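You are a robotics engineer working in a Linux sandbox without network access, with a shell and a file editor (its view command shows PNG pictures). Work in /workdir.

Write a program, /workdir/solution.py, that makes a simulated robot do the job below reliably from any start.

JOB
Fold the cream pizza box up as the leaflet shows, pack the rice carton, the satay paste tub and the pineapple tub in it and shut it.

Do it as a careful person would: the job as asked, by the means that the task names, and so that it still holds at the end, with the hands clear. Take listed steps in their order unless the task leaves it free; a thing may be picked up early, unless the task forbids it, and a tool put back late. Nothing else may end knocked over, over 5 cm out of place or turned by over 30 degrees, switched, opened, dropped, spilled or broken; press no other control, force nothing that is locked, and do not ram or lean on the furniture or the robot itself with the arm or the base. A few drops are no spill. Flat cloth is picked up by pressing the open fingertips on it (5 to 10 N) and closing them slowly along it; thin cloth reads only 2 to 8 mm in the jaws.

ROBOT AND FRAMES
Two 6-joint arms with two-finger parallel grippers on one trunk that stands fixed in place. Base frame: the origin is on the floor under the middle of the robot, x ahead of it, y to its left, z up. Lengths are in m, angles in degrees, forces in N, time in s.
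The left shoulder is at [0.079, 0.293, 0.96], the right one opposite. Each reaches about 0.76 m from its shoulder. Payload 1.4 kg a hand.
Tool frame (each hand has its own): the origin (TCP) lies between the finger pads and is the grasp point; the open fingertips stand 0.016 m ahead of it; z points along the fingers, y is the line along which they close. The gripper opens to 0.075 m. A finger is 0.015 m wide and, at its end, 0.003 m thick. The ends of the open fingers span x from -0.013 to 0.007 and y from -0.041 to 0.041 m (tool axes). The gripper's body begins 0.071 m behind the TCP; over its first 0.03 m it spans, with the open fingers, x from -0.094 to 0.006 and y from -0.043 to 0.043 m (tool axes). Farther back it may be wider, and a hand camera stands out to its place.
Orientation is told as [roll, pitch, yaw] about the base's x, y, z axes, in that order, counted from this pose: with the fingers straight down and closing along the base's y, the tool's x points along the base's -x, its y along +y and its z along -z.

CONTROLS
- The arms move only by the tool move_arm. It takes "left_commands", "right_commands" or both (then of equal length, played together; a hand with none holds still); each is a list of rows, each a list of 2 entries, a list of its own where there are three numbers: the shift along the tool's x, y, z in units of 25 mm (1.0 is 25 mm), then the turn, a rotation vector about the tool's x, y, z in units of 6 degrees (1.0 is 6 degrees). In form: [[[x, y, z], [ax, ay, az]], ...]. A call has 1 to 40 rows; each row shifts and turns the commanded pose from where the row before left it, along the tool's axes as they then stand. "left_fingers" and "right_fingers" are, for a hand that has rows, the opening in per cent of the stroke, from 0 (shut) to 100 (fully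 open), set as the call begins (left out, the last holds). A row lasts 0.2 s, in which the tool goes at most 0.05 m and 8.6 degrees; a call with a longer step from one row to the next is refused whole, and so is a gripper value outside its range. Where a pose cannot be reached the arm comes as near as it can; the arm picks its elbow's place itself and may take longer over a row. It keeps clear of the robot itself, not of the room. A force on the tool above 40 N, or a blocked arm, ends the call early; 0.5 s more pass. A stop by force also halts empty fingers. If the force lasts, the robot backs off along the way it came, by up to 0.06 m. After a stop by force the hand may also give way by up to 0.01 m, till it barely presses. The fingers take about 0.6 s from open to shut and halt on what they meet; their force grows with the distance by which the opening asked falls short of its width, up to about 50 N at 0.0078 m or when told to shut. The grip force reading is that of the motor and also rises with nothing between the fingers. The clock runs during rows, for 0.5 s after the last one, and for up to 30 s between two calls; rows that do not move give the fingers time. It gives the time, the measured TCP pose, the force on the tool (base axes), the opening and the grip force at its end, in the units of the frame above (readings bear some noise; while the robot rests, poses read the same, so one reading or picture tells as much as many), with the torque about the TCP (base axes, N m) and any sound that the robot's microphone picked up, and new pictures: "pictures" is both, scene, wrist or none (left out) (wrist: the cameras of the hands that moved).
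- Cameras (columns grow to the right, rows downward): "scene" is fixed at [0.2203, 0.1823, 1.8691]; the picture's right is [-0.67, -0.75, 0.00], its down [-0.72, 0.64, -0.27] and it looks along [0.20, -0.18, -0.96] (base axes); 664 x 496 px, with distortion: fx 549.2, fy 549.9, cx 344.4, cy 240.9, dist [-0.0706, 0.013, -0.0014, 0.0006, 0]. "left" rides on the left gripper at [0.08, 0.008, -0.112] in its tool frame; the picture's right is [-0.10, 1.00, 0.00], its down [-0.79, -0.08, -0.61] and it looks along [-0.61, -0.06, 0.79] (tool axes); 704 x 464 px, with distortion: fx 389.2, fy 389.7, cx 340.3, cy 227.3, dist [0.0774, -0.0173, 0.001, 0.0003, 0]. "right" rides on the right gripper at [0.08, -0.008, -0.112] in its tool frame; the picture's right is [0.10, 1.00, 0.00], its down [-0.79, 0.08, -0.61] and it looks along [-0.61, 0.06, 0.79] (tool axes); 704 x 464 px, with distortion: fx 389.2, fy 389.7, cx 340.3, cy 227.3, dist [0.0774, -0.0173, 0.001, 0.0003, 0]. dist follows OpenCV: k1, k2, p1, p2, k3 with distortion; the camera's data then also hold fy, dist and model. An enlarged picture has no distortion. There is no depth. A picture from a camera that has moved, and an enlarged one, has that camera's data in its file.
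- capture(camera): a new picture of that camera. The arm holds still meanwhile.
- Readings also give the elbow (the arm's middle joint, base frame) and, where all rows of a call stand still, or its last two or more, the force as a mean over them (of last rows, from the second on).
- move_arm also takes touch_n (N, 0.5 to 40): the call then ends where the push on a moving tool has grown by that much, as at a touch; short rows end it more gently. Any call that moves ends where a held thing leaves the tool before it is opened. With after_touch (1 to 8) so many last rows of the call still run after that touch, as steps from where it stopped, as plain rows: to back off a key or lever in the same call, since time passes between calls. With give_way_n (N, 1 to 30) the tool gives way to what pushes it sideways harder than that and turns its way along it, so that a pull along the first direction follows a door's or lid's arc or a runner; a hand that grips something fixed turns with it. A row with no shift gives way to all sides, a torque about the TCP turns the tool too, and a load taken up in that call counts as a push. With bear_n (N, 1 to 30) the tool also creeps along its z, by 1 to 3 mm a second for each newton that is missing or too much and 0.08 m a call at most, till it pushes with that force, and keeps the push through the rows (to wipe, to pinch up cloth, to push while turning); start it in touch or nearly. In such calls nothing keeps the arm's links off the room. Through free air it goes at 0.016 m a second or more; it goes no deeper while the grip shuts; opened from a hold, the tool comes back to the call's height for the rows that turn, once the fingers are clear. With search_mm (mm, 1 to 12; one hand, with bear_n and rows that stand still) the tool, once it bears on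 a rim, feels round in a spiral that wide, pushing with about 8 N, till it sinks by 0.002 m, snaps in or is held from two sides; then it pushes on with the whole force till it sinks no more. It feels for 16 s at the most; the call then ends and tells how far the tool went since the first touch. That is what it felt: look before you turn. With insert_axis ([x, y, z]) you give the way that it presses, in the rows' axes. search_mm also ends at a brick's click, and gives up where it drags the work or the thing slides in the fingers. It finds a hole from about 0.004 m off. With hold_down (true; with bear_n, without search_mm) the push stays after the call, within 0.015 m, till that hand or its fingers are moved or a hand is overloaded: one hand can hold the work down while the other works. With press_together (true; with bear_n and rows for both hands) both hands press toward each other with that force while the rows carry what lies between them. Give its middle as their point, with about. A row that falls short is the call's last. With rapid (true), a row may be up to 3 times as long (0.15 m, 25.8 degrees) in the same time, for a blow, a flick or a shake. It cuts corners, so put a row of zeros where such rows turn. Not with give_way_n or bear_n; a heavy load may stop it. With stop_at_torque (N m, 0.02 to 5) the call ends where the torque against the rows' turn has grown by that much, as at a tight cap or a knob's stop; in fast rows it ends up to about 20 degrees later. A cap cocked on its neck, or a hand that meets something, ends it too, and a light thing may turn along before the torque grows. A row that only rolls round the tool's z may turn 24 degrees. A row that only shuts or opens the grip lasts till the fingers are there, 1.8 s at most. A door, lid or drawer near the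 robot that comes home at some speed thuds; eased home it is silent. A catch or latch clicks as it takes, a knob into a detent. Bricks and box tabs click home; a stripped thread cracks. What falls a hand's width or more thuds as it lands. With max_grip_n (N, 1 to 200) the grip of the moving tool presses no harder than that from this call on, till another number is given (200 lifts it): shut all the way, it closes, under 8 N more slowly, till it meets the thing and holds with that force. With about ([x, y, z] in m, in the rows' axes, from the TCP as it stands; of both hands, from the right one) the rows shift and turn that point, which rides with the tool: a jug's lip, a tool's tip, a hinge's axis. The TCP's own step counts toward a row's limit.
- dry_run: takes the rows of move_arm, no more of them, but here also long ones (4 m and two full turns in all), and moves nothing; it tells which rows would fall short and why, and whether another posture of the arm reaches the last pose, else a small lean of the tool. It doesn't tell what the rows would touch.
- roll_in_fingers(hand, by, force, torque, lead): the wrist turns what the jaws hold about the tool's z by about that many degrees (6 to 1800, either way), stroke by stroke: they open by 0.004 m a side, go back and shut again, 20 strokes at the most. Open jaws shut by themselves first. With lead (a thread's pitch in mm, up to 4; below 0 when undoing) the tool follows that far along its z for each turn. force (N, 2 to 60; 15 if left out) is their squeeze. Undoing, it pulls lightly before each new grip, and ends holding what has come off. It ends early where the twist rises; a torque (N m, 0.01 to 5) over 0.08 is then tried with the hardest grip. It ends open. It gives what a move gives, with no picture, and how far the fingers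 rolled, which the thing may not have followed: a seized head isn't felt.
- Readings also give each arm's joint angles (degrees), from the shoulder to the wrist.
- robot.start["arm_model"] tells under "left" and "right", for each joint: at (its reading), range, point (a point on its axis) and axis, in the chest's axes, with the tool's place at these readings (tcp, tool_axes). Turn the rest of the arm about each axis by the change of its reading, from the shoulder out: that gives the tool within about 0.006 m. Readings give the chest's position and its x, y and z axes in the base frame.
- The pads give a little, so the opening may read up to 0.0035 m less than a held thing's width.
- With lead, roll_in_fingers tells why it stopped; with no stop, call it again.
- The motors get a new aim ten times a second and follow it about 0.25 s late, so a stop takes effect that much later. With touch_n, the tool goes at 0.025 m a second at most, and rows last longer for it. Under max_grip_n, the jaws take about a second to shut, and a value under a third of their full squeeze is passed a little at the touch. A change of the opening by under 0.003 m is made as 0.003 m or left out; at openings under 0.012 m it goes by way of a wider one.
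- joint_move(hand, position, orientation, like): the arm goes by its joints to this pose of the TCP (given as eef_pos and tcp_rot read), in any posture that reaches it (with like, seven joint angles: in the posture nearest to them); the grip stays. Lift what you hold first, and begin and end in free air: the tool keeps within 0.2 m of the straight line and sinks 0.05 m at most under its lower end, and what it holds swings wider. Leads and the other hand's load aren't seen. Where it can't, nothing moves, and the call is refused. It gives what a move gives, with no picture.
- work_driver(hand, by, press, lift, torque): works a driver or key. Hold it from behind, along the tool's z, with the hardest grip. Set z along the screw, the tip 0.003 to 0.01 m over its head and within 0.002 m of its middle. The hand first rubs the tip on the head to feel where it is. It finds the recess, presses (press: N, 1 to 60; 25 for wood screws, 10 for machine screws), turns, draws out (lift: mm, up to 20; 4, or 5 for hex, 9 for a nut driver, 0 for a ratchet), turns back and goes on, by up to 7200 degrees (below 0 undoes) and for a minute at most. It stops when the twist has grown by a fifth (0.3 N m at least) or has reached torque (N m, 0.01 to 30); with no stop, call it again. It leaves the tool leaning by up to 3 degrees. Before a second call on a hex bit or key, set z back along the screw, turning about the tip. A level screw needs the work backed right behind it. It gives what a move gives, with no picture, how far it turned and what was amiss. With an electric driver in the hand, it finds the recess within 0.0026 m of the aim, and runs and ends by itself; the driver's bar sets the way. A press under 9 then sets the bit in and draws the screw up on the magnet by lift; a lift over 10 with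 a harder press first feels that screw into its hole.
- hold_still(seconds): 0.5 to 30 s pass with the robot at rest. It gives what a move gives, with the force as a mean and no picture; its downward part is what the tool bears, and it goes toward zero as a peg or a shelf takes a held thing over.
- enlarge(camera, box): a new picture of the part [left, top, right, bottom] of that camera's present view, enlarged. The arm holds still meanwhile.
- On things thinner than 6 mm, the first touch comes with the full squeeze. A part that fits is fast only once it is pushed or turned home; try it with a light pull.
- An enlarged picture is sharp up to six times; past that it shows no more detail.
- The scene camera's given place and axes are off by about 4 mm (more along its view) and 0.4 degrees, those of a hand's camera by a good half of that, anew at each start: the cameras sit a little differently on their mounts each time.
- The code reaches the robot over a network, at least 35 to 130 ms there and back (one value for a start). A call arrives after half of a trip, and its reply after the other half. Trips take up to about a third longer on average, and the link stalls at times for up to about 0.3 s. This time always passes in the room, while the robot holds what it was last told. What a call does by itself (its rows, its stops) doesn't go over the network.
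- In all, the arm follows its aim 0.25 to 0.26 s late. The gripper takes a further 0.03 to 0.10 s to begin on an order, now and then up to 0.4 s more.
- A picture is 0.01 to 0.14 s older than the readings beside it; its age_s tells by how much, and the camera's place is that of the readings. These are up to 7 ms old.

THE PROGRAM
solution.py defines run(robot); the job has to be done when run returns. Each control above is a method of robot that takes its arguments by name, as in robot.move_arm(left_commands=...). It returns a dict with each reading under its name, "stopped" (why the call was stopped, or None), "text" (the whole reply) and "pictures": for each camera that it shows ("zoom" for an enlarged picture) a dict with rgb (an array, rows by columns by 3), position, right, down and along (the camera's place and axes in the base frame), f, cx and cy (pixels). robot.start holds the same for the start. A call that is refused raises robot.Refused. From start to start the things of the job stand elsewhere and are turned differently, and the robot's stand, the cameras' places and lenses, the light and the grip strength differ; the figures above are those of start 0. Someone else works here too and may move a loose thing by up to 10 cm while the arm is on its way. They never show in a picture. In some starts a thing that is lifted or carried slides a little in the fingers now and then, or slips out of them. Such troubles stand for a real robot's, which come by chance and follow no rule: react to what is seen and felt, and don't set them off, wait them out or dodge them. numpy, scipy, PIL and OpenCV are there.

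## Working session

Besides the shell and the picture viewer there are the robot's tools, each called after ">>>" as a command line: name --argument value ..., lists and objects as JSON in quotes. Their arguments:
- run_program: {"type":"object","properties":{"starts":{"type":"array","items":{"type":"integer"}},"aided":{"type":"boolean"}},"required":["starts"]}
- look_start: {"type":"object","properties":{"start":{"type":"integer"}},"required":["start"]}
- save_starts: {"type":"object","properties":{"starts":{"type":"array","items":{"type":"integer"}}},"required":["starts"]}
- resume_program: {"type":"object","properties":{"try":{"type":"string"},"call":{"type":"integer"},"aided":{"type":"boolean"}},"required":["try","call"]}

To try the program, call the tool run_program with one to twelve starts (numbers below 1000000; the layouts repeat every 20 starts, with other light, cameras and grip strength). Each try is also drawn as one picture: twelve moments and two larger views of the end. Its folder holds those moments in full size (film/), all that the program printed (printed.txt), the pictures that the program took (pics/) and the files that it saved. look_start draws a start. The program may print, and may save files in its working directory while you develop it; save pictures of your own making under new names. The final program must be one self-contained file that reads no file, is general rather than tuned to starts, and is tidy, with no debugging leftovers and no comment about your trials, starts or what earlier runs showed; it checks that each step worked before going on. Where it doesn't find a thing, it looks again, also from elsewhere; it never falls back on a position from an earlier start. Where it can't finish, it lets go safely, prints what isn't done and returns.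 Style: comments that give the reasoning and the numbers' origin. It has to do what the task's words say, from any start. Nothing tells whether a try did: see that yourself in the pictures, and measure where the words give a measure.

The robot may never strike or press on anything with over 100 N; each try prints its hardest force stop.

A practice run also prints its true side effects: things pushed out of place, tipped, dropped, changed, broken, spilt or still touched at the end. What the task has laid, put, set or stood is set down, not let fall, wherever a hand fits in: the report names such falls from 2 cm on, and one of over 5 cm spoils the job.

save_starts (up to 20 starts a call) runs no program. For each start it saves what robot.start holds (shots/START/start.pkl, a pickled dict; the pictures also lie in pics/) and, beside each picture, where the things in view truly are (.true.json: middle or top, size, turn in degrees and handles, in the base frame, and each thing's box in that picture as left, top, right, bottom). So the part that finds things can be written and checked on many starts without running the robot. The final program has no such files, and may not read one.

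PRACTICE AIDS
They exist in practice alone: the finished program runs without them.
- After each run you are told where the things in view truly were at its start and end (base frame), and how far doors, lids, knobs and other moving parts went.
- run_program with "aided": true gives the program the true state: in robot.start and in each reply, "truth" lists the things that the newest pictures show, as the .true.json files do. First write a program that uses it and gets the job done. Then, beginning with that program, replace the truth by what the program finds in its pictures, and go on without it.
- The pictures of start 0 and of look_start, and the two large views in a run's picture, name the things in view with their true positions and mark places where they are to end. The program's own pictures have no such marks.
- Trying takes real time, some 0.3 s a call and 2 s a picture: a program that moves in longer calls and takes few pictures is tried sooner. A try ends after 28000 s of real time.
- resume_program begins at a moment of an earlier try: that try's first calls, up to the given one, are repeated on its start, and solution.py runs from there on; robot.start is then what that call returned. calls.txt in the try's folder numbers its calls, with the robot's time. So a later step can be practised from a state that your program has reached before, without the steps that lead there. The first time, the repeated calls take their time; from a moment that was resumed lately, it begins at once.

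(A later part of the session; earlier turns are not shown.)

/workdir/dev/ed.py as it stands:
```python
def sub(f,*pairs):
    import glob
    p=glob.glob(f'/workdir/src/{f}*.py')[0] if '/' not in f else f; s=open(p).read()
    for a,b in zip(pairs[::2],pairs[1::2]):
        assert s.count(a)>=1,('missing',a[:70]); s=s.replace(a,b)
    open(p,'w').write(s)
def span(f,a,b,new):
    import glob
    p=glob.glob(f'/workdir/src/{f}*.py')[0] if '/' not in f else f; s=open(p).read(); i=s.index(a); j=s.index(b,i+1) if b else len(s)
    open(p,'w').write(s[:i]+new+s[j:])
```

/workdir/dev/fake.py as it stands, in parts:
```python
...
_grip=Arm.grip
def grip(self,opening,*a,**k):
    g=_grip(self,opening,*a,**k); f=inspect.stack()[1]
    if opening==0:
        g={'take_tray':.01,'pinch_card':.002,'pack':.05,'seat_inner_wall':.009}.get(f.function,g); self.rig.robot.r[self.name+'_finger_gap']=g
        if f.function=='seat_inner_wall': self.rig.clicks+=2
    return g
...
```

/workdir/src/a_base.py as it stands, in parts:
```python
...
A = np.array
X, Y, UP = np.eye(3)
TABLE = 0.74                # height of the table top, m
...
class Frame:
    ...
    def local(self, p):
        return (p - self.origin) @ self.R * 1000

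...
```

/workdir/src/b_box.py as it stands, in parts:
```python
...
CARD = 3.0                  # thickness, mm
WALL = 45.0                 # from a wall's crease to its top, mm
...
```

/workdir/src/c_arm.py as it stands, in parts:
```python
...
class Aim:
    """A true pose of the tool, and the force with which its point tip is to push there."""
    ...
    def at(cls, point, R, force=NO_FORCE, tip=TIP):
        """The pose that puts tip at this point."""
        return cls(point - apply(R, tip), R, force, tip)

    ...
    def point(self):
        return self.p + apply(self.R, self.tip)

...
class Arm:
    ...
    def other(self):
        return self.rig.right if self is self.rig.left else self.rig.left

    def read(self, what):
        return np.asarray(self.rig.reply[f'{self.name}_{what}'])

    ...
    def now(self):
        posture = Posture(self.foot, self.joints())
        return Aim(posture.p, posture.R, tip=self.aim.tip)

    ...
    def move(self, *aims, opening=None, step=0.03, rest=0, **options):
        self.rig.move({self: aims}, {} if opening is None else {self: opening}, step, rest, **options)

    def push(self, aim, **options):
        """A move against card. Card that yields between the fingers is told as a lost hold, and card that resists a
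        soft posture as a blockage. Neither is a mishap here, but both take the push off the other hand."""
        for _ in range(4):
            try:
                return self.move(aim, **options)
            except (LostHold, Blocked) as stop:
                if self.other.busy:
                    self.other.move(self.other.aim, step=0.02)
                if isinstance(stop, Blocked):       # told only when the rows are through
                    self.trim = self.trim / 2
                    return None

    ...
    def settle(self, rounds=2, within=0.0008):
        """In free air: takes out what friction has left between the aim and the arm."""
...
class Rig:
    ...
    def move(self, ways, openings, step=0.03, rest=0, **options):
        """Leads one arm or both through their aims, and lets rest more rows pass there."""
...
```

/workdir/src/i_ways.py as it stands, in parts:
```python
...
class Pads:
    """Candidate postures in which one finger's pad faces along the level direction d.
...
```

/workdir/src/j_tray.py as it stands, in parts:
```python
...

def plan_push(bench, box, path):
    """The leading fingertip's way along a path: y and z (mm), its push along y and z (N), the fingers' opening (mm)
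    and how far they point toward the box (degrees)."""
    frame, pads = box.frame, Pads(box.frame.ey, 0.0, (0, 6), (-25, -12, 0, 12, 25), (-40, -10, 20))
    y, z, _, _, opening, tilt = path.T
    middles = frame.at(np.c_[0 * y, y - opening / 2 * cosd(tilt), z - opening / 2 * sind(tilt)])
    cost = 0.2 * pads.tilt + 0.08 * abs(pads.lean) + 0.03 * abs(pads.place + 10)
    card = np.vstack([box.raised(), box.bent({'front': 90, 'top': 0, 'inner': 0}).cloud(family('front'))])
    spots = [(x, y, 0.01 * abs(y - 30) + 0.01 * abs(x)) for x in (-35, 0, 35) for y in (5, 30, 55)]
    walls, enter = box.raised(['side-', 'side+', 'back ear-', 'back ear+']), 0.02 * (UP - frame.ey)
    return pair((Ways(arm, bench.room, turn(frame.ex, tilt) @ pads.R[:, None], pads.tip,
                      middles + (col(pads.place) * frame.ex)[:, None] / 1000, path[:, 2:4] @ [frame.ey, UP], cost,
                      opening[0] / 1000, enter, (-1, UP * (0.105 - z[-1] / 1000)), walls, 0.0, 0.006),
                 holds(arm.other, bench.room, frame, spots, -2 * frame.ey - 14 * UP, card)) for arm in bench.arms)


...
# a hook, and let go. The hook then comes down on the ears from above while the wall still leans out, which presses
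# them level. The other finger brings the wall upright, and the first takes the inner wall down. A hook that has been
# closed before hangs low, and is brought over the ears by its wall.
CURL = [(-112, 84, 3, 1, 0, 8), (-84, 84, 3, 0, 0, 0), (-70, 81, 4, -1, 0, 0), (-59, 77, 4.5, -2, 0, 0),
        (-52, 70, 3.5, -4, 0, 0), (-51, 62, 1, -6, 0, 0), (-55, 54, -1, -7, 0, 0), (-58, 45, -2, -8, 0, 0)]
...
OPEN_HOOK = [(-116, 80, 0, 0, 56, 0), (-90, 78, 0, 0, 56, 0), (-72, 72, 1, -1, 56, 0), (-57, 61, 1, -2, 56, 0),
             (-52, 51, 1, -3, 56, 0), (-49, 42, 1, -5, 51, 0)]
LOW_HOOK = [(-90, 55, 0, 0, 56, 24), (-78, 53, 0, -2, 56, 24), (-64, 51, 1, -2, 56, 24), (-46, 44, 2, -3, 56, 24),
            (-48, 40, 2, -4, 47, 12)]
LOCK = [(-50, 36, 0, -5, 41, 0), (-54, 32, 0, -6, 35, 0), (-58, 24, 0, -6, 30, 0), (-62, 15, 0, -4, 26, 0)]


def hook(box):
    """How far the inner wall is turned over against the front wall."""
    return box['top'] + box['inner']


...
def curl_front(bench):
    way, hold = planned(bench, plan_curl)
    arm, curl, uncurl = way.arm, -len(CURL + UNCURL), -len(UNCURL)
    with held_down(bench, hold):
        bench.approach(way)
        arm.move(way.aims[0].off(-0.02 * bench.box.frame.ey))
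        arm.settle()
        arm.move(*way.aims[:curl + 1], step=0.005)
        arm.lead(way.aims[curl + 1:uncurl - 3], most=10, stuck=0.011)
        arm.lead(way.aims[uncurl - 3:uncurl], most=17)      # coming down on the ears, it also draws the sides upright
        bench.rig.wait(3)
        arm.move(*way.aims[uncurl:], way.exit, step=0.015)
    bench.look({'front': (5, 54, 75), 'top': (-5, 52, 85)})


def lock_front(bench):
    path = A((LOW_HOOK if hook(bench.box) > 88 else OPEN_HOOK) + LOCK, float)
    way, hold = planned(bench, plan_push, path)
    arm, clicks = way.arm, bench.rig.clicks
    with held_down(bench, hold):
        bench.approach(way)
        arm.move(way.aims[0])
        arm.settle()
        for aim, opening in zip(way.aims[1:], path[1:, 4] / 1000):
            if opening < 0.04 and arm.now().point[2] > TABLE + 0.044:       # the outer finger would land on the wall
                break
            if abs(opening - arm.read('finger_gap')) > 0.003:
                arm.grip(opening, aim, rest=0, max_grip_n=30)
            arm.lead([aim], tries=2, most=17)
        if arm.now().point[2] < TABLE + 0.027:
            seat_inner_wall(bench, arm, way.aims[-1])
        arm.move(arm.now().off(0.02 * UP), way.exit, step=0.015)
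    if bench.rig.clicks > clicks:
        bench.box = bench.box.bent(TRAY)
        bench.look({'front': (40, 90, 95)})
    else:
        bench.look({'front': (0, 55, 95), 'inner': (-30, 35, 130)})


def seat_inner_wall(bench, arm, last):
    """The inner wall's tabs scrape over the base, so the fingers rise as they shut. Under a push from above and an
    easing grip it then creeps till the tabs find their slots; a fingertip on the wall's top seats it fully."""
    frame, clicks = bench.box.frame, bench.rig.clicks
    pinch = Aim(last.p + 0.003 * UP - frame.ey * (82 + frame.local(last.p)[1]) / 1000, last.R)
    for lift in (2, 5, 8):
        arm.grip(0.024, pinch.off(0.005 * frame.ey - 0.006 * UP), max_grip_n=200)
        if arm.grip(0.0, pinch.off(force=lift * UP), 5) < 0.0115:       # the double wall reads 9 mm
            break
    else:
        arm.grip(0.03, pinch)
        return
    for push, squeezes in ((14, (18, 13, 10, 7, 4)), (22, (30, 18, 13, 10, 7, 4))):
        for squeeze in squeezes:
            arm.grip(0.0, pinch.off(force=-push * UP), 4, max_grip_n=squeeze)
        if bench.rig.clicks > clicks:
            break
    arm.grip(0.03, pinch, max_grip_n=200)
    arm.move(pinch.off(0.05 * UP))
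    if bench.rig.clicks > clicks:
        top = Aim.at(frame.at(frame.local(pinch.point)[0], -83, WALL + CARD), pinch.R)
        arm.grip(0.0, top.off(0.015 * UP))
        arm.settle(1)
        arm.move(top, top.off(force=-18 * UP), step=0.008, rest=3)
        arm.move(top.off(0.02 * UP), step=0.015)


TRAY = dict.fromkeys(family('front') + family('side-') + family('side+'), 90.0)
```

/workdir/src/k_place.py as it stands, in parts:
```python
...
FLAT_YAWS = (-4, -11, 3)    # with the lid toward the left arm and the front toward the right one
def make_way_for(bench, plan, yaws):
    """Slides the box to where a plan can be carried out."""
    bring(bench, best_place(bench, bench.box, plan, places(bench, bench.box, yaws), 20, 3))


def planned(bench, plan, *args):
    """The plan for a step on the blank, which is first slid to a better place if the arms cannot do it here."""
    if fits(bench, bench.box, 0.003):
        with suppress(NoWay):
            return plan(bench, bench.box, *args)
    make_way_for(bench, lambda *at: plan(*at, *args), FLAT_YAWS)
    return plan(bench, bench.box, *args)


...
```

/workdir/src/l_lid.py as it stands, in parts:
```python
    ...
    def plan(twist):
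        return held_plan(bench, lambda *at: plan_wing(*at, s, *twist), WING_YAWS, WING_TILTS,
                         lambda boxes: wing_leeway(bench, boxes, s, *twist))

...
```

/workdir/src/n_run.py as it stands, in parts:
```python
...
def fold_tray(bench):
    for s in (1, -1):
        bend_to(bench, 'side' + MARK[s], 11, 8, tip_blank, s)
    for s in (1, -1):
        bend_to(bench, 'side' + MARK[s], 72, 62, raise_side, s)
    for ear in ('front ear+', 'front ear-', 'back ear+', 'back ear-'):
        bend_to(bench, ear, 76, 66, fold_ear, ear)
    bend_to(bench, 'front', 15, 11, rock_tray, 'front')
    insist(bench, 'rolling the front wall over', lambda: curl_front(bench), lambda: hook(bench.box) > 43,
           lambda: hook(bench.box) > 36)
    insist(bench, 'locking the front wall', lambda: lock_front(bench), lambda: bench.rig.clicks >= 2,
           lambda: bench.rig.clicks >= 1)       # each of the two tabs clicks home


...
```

```bash
cd /workdir; cat > /tmp/e1.py <<'E'
exec(open('/workdir/dev/ed.py').read())
span('c_','''        for _ in range(4):
            try:
                return self.move(aim, **options)''','    def grip(self','''        through = False
        for attempt in range(6):
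            try:
                if attempt and self.other.busy:
                    self.other.move(self.other.aim, step=0.02)
                if not through:
                    self.move(aim, **options)
                return
            except LostHold:
                pass
            except Blocked:     # told only when the rows are through
                self.trim, through = self.trim / 2, True

''')
sub('j_','''def plan_push(bench, box, path):
    """The leading fingertip's way along a path: y and z (mm), its push along y and z (N), the fingers' opening (mm)
    and how far they point toward the box (degrees)."""
    frame, pads = box.frame, Pads(box.frame.ey, 0.0, (0, 6), (-25, -12, 0, 12, 25), (-40, -10, 20))
''','''def plan_push(bench, box, path, lean=25):
    """The leading fingertip's way along a path: y and z (mm), its push along y and z (N), the fingers' opening (mm)
    and how far they point toward the box (degrees). The hand leans aside by lean at the most."""
    frame, pads = box.frame, Pads(box.frame.ey, 0.0, (0, lean // 4), np.linspace(-lean, lean, 5), (-40, -10, 20))
''',
'''# them level. The other finger brings the wall upright, and the first takes the inner wall down. A hook that has been
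# closed before hangs low, and is brought over the ears by its wall.
''','''# them level. The other finger brings the wall upright, and the first takes the inner wall down. A hook that has been
# closed before hangs low; the first finger must not get under its edge, so it stays high while the other pushes.
''',
'''LOW_HOOK = [(-90, 55, 0, 0, 56, 24), (-78, 53, 0, -2, 56, 24), (-64, 51, 1, -2, 56, 24), (-46, 44, 2, -3, 56, 24),
            (-48, 40, 2, -4, 47, 12)]
''','''LOW_HOOK = [(-85, 74, 0, 0, 64, 45), (-62, 72, 3, 2, 64, 45), (-50, 73, 6, 1, 64, 45), (-44, 72, 7, 0, 62, 45),
            (-53, 56, 6, -1, 44, 36), (-52, 45, 3, -4, 41, 18)]
''',
'''(-62, 15, 0, -4, 26, 0)]
''','''(-62, 15, 0, -4, 26, 0)]
WEDGED = [(-61, 62, 0, 0, 41, 0), (-61, 21, 0, 0, 41, 0)]       # the inner wall is down, its tabs beside their slots
''',
'most=17)      # coming down','most=24)      # coming down')
span('j_','def lock_front(bench):','    arm, clicks = way.arm','''def lock_path(box):
    if hook(box) > 90:
        return A(WEDGED if box['front'] > 78 and hook(box) > 135 else LOW_HOOK + LOCK, float)
    path = A(OPEN_HOOK + LOCK, float)
    path[:5, 1] -= 0.45 * max(hook(box) - 55, 0) * A([1, 1, 0.75, 0.45, 0.25])      # its edge sinks 0.45 mm a degree
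    return path


def lock_front(bench):
    path = lock_path(bench.box)
    try:        # a leaning hand gets a poorer hold on the inner wall
        way, hold = planned(bench, plan_push, path, 12)
    except NoWay:
        way, hold = planned(bench, plan_push, path)
''')
span('j_','def seat_inner_wall','TRAY = dict','''def seat_inner_wall(bench, arm, last):
    """The inner wall's tabs scrape over the base, so the fingers rise as they shut; if it jams, they take it lower
    down, at a longer lever. Under a push from above and an easing grip it then creeps till the tabs find their slots;
    a fingertip on the wall's top seats it fully."""
    frame, clicks = bench.box.frame, bench.rig.clicks
    x, _, height = frame.local(last.point)

    def jaws(y, z, push=0):
        return Aim.at(frame.at(x, y, z), last.R, -push * UP, last.tip)

    arm.grip(0.024, jaws(-77, height - 3), max_grip_n=200)
    for lift in (2, 2, 5, 8):
        if arm.grip(0.0, jaws(-82, height + 3, -lift), 5) < 0.0115:     # the double wall reads 9 mm
            break
        height = 7
        arm.grip(0.032, jaws(-74, height, 9), 4)
    else:
        return
    if arm.now().point[2] < TABLE + 0.014:      # they need room to slide down
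        arm.grip(0.018, jaws(-82, 10))
        arm.move(jaws(-82, 24))
        arm.grip(0.0, jaws(-82, 21))
    for push, squeezes in ((14, (18, 13, 10, 7, 4)), (22, (30, 18, 13, 10, 7, 4))):
        for squeeze in squeezes:
            arm.grip(0.0, jaws(-82, 18, push), 4, max_grip_n=squeeze)
        if bench.rig.clicks > clicks:
            break
    arm.grip(0.03, jaws(-82, 18), max_grip_n=200)
    arm.move(jaws(-82, 68))
    arm.grip(0.0, jaws(-83, WALL + CARD + 15))
    arm.settle(1)
    arm.move(jaws(-83, WALL + CARD), jaws(-83, WALL + CARD, 18), step=0.008, rest=3)
    arm.move(jaws(-83, 68), step=0.015)


''')
sub('k_','''    make_way_for(bench, lambda *at: plan(*at, *args), FLAT_YAWS)
''','''    yaw = bench.box.frame.place[2]      # without a turn, one finger can do it
    make_way_for(bench, lambda *at: plan(*at, *args), (yaw,) * (abs(yaw) < 18) + FLAT_YAWS)
''')
sub('n_','''lambda: hook(bench.box) > 43,
           lambda: hook(bench.box) > 36)''','''lambda: hook(bench.box) > 43,
           lambda: hook(bench.box) > 28, 3)''')
E
python3 /tmp/e1.py; sed -i 's/(yaw,) \* (abs(yaw) < 18) + FLAT_YAWS/(yaw, *FLAT_YAWS) if abs(yaw) < 18 else FLAT_YAWS/' src/k_place.py; (timeout 500 python3 dev/fake.py 0 6 | cut -c1-500) & (timeout 500 python3 dev/fake.py 8 3 | cut -c1-500); wait
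```

```text
== 8 ok sim 1055 cpu 59 calls 562 pics 108
get_bearings t=43 cpu=1;slide [400, 225, 30, 0];slide [400, 205, -4, 0];lay_out t=127 cpu=3;slide [390, 118, -4, 0];fold_tray t=682 cpu=24;carry [390, 105, 9, 0];carry [440, 130, 65, 0];wing+ -> 88 cost 1.6 grip (30, -45);carry [450, 118, 45, 20];wing- -> 88 cost 2.0 grip (30, -45);carry [420, 155, 9, 0];carry [390, 105, 18, 0];fold_lid t=937 cpu=25;fill t=999 cpu=4;close t=1055 cpu=2;# fold_tray/raise_side/push arms -0.017;# fold_tray/raise_side arms -0.017
== 3 ok sim 991 cpu 48 calls 515 pics 96
get_bearings t=51 cpu=1;slide [400, 168, -1, 0];lay_out t=117 cpu=2;fold_tray t=632 cpu=20;carry [390, 80, 9, 0];carry [390, 92, 55, 10];wing+ -> 88 cost 2.0 grip (25, 0);carry [420, 105, 45, 20];wing- -> 88 cost 2.1 grip (25, 0);carry [390, 80, 9, 0];fold_lid t=870 cpu=19;fill t=937 cpu=4;close t=991 cpu=2;# fold_tray/raise_side/push arms -0.012;# fold_tray/raise_side arms -0.012
== 0 ok sim 1030 cpu 52 calls 531 pics 99
get_bearings t=45 cpu=1;slide [440, 180, -4, 0];lay_out t=114 cpu=2;slide [430, 168, 3, 0];fold_tray t=681 cpu=26;carry [410, 68, 9, 0];carry [410, 42, 55, 10];wing+ -> 88 cost 1.1 grip (25, 0);carry [410, 42, 35, 10];wing- -> 88 cost 1.2 grip (25, 0);carry [410, 68, 9, 0];fold_lid t=908 cpu=16;fill t=973 cpu=4;close t=1030 cpu=2
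== 6 ok sim 1139 cpu 80 calls 621 pics 120
get_bearings t=44 cpu=1;slide [330, 243, 28, 0];slide [350, 243, -4, 0];lay_out t=126 cpu=3;slide [330, 243, -11, 0];slide [370, 243, 3, 0];slide [350, 155, 3, 0];fold_tray t=704 cpu=36;carry [370, 143, 18, 0];carry [380, 168, 35, 10];wing+ -> 57 cost 2.1 grip (25, 0);carry [380, 168, 35, 10];! folding the wing+: the tray cannot be taken there @fold_lid;carry [390, 130, 75, 10];wing+ -> 88 cost 2.5 grip (30, -45);carry [380, 130, 65, 20];wing- -> 57 cost 1.2 grip (30, -45);carry [380, 143, 65, 1
```

```bash
cd /workdir; grep -nE '^ *60[4-6]' runs/099_start8/calls.txt | cut -c1-120; dev/mk from=099_start8:605 until=3 film=lock_front
```

```text
604:604 849.8 s capture
605:605 850.0 s enlarge
606:606 857.4 s move_arm
3030 lines
```

>>> resume_program --try "099_start8" --call 605 --aided true

```text
start 8: the program ran to its end; ended at 953 s after 138 calls; force stops 0; side effects: none; picture: runs/100_start8/film.png
truly, at the start (base frame, m): cream pizza box middle [0.403, 0.192, 0.742], turned 30.0 degrees; rice carton middle [0.385, -0.222, 0.764], turned 156.0 degrees; cream pizza box inside top [0.402, 0.193, 0.743], turned 30.0 degrees; satay paste tub middle [0.456, -0.064, 0.765], turned 156.0 degrees; pineapple tub middle [0.421, -0.142, 0.765], turned 156.0 degrees; cream pizza box left side middle [0.313, 0.139, 0.742], turned to -0.0 degrees (shut 90.0, open 0.0); cream pizza box left front ear middle [0.369, 0.043, 0.742], turned to -0.0 degrees (shut 90.0, open 0.0); cream pizza box left back ear middle [0.258, 0.233, 0.742], turned to -0.0 degrees (shut 90.0, open 0.0); cream pizza box front wall middle [0.458, 0.097, 0.742], turned to -0.0 degrees (shut 90.0, open 0.0); cream pizza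 box wall top middle [0.471, 0.075, 0.742], turned to 0.0 degrees (shut 90.0, open 0.0); cream pizza box back wall middle [0.348, 0.286, 0.742], turned to -0.0 degrees (shut 90.0, open 0.0); cream pizza box inner wall middle [0.484, 0.053, 0.742], turned to 0.0 degrees (shut 90.0, open 0.0); cream pizza box right side middle [0.493, 0.244, 0.742], turned to -0.0 degrees (shut 90.0, open 0.0); cream pizza box left lid wing middle [0.213, 0.331, 0.741], turned to 0.0 degrees (shut 90.0, open 0.0); cream pizza box right front ear middle [0.549, 0.147, 0.742], turned to -0.0 degrees (shut 90.0, open 0.0); cream pizza box right back ear middle [0.438, 0.338, 0.742], turned to -0.0 degrees (shut 90.0, open 0.0)
truly, at the end (base frame, m): cream pizza box middle [0.391, 0.128, 0.741], turned 3.0 degrees; rice carton middle [0.385, -0.222, 0.764], turned 156.0 degrees; cream pizza box inside top [0.391, 0.13, 0.743], turned 3.0 degrees; satay paste tub middle [0.456, -0.064, 0.765], turned 156.0 degrees; pineapple tub middle [0.421, -0.142, 0.765], turned 156.0 degrees; cream pizza box left back ear middle [0.331, 0.208, 0.764], turned to 90.0 degrees (shut 90.0, open 0.0); cream pizza box left side middle [0.31, 0.124, 0.764], turned to 90.1 degrees (shut 90.0, open 0.0); cream pizza box back wall middle [0.386, 0.237, 0.742], turned to 0.1 degrees (shut 90.0, open 0.0); cream pizza box right back ear middle [0.444, 0.213, 0.764], turned to 90.0 degrees (shut 90.0, open 0.0); rice kit board middle [0.421, -0.142, 0.744], turned 156.0 degrees; cream pizza box left lid wing middle [0.287, 0.34, 0.742], turned to 0.1 degrees (shut 90.0, open 0.0); cream pizza box lid middle [0.382, 0.341, 0.742], turned to 0.0 degrees (shut 90.0, open 0.0); cream pizza box wall top middle [0.395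, 0.044, 0.787], turned to 85.3 degrees (shut 90.0, open 0.0); cream pizza box right side middle [0.473, 0.131, 0.764], turned to 88.9 degrees (shut 90.0, open 0.0); cream pizza box front wall middle [0.395, 0.041, 0.764], turned to 89.4 degrees (shut 90.0, open 0.0); cream pizza box inner wall middle [0.395, 0.048, 0.765], turned to 93.8 degrees (shut 90.0, open 0.0)
truly, parts that move: cream pizza box left side turns from 90 (shut) to 0 (open) degrees: -0 at the start, -0 to 160.6 on the way, 90.1 at the end; cream pizza box left front ear turns from 90 (shut) to 0 (open) degrees: -0 at the start, -77.7 to 136.9 on the way, 89.6 at the end; cream pizza box left back ear turns from 90 (shut) to 0 (open) degrees: -0 at the start, -77.7 to 153.9 on the way, 90 at the end; cream pizza box front wall turns from 90 (shut) to 0 (open) degrees: -0 at the start, -0 to 93.8 on the way, 89.4 at the end; cream pizza box wall top turns from 90 (shut) to 0 (open) degrees: 0 at the start, 0 to 98.7 on the way, 85.3 at the end; cream pizza box back wall turns from 90 (shut) to 0 (open) degrees: -0 at the start, -0.1 to 17.4 on the way, 0.1 at the end; cream pizza box inner wall turns from 90 (shut) to 0 (open) degrees: 0 at the start, 0 to 111.3 on the way, 93.8 at the end; cream pizza box right side turns from 90 (shut) to 0 (open) degrees: -0 at the start, -0 to 144.4 on the way, 88.9 at the end
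```

```bash
cd /workdir; dev/lg 100_start8 0 | cut -c1-200; dev/fl 100 0 2000 | cut -c1-110 | tail -45
```

```text
===== 100_start8

[605 850] lock_front
[605 850] slide [0.39 0.118 0.587 0.]  -> 397,206,1 F54 T58 I47 s-90 fe-88 be-90 s+86 fe+89 be+90  -> 394,129,2 F51
[716 932] ~ fold_tray/lock_front/seat_inner_wall/grip/push/play None ['heard: click, click']  -> 394,130,3 F89 T85 I94 s+89
[743 953] END real 184 cpu 12 mem 193 true [0.394 0.13 2.826 0.] F89 T85 I94 s-90 fe-90 be-90 s+89 fe+90 be+90
607 l [-44 45 33]>[-46 45 35]F[0 -1 1] @397,206,1 F54 T58 I47 s-90 fe-88 be-90 s+86 fe+89 be+90
616 l [-48 33 3]>[-46 33 4]F[-1 3 6] @394,130,2 F51
655 r [-11 -84 51]>[-9 -75 64]F[-3 -4 2]  F80
657 r [-11 -84 51]>[-8 -75 61]F[1 -1 -0]  F78
659 r [-11 -70 51]>[-8 -65 63]F[-1 -8 4]  F91 fe-93 fe+94
665 r [-11 -63 50]>[-8 -64 61]F[-3 -13 10]  fe-96
667 r [-12 -73 43]>[-7 -69 49]F[-2 -4 -2]  fe-90
673 r [-13 -74 39]>[-10 -70 36]F[-1 -3 0]  F88 T61 fe+91
675 r [-13 -72 36]>[-11 -71 33]F[2 -1 1]  F85 T65 I53 fe+89
679 r [-12 -73 33]>[-13 -74 24]F[-1 -2 1]  F87 T71 I64
683 r [-12 -74 32]>[-14 -76 22]F[3 3 2]  T75 I68 s+88
685 r [-12 -74 28]>[-15 -76 19]F[1 1 1]  T77
689 r [-12 -76 24]>[-16 -77 14]F[0 0 1]  T82 I71
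691 r [-12 -76 20]>[-16 -77 10]F[1 1 2]  T84
695 r [-12 -78 15]>[-16 -78 10]F[1 0 2]  I74
701 r [-12 -80 12]>[-15 -80 6]F[0 1 -2]  T86 I77
703 r [-11 -84 18]>[-15 -86 7]F[-1 0 -4]  F90 T69 I111
705 r [-11 -84 10]>[-12 -82 9]F[1 -1 -1]  T74 I97
707 r [-12 -84 24]>[-13 -83 13]F[0 -1 -3]  T76 I94
709 r [-12 -84 21]>[-14 -85 14]F[0 -1 -0]  T69 I111
713 r [-12 -84 18]>[-15 -86 11]F[0 0 10]  T73 I108
717 r [-12 -84 18]>[-15 -86 10]F[0 0 9]  T80 I100
728 r [-12 -85 48]>[-14 -86 47]F[-1 0 16]  T85 I94
```

```bash
cd /workdir; python3 - <<'E'
exec(open('/workdir/dev/ed.py').read())
sub('j_','arm.move(jaws(-82, 24))','arm.move(jaws(-82, 24, -3))')
E
dev/mk; rm -rf bak/src_101; cp -r src bak/src_101
```

```text
3030 lines
```

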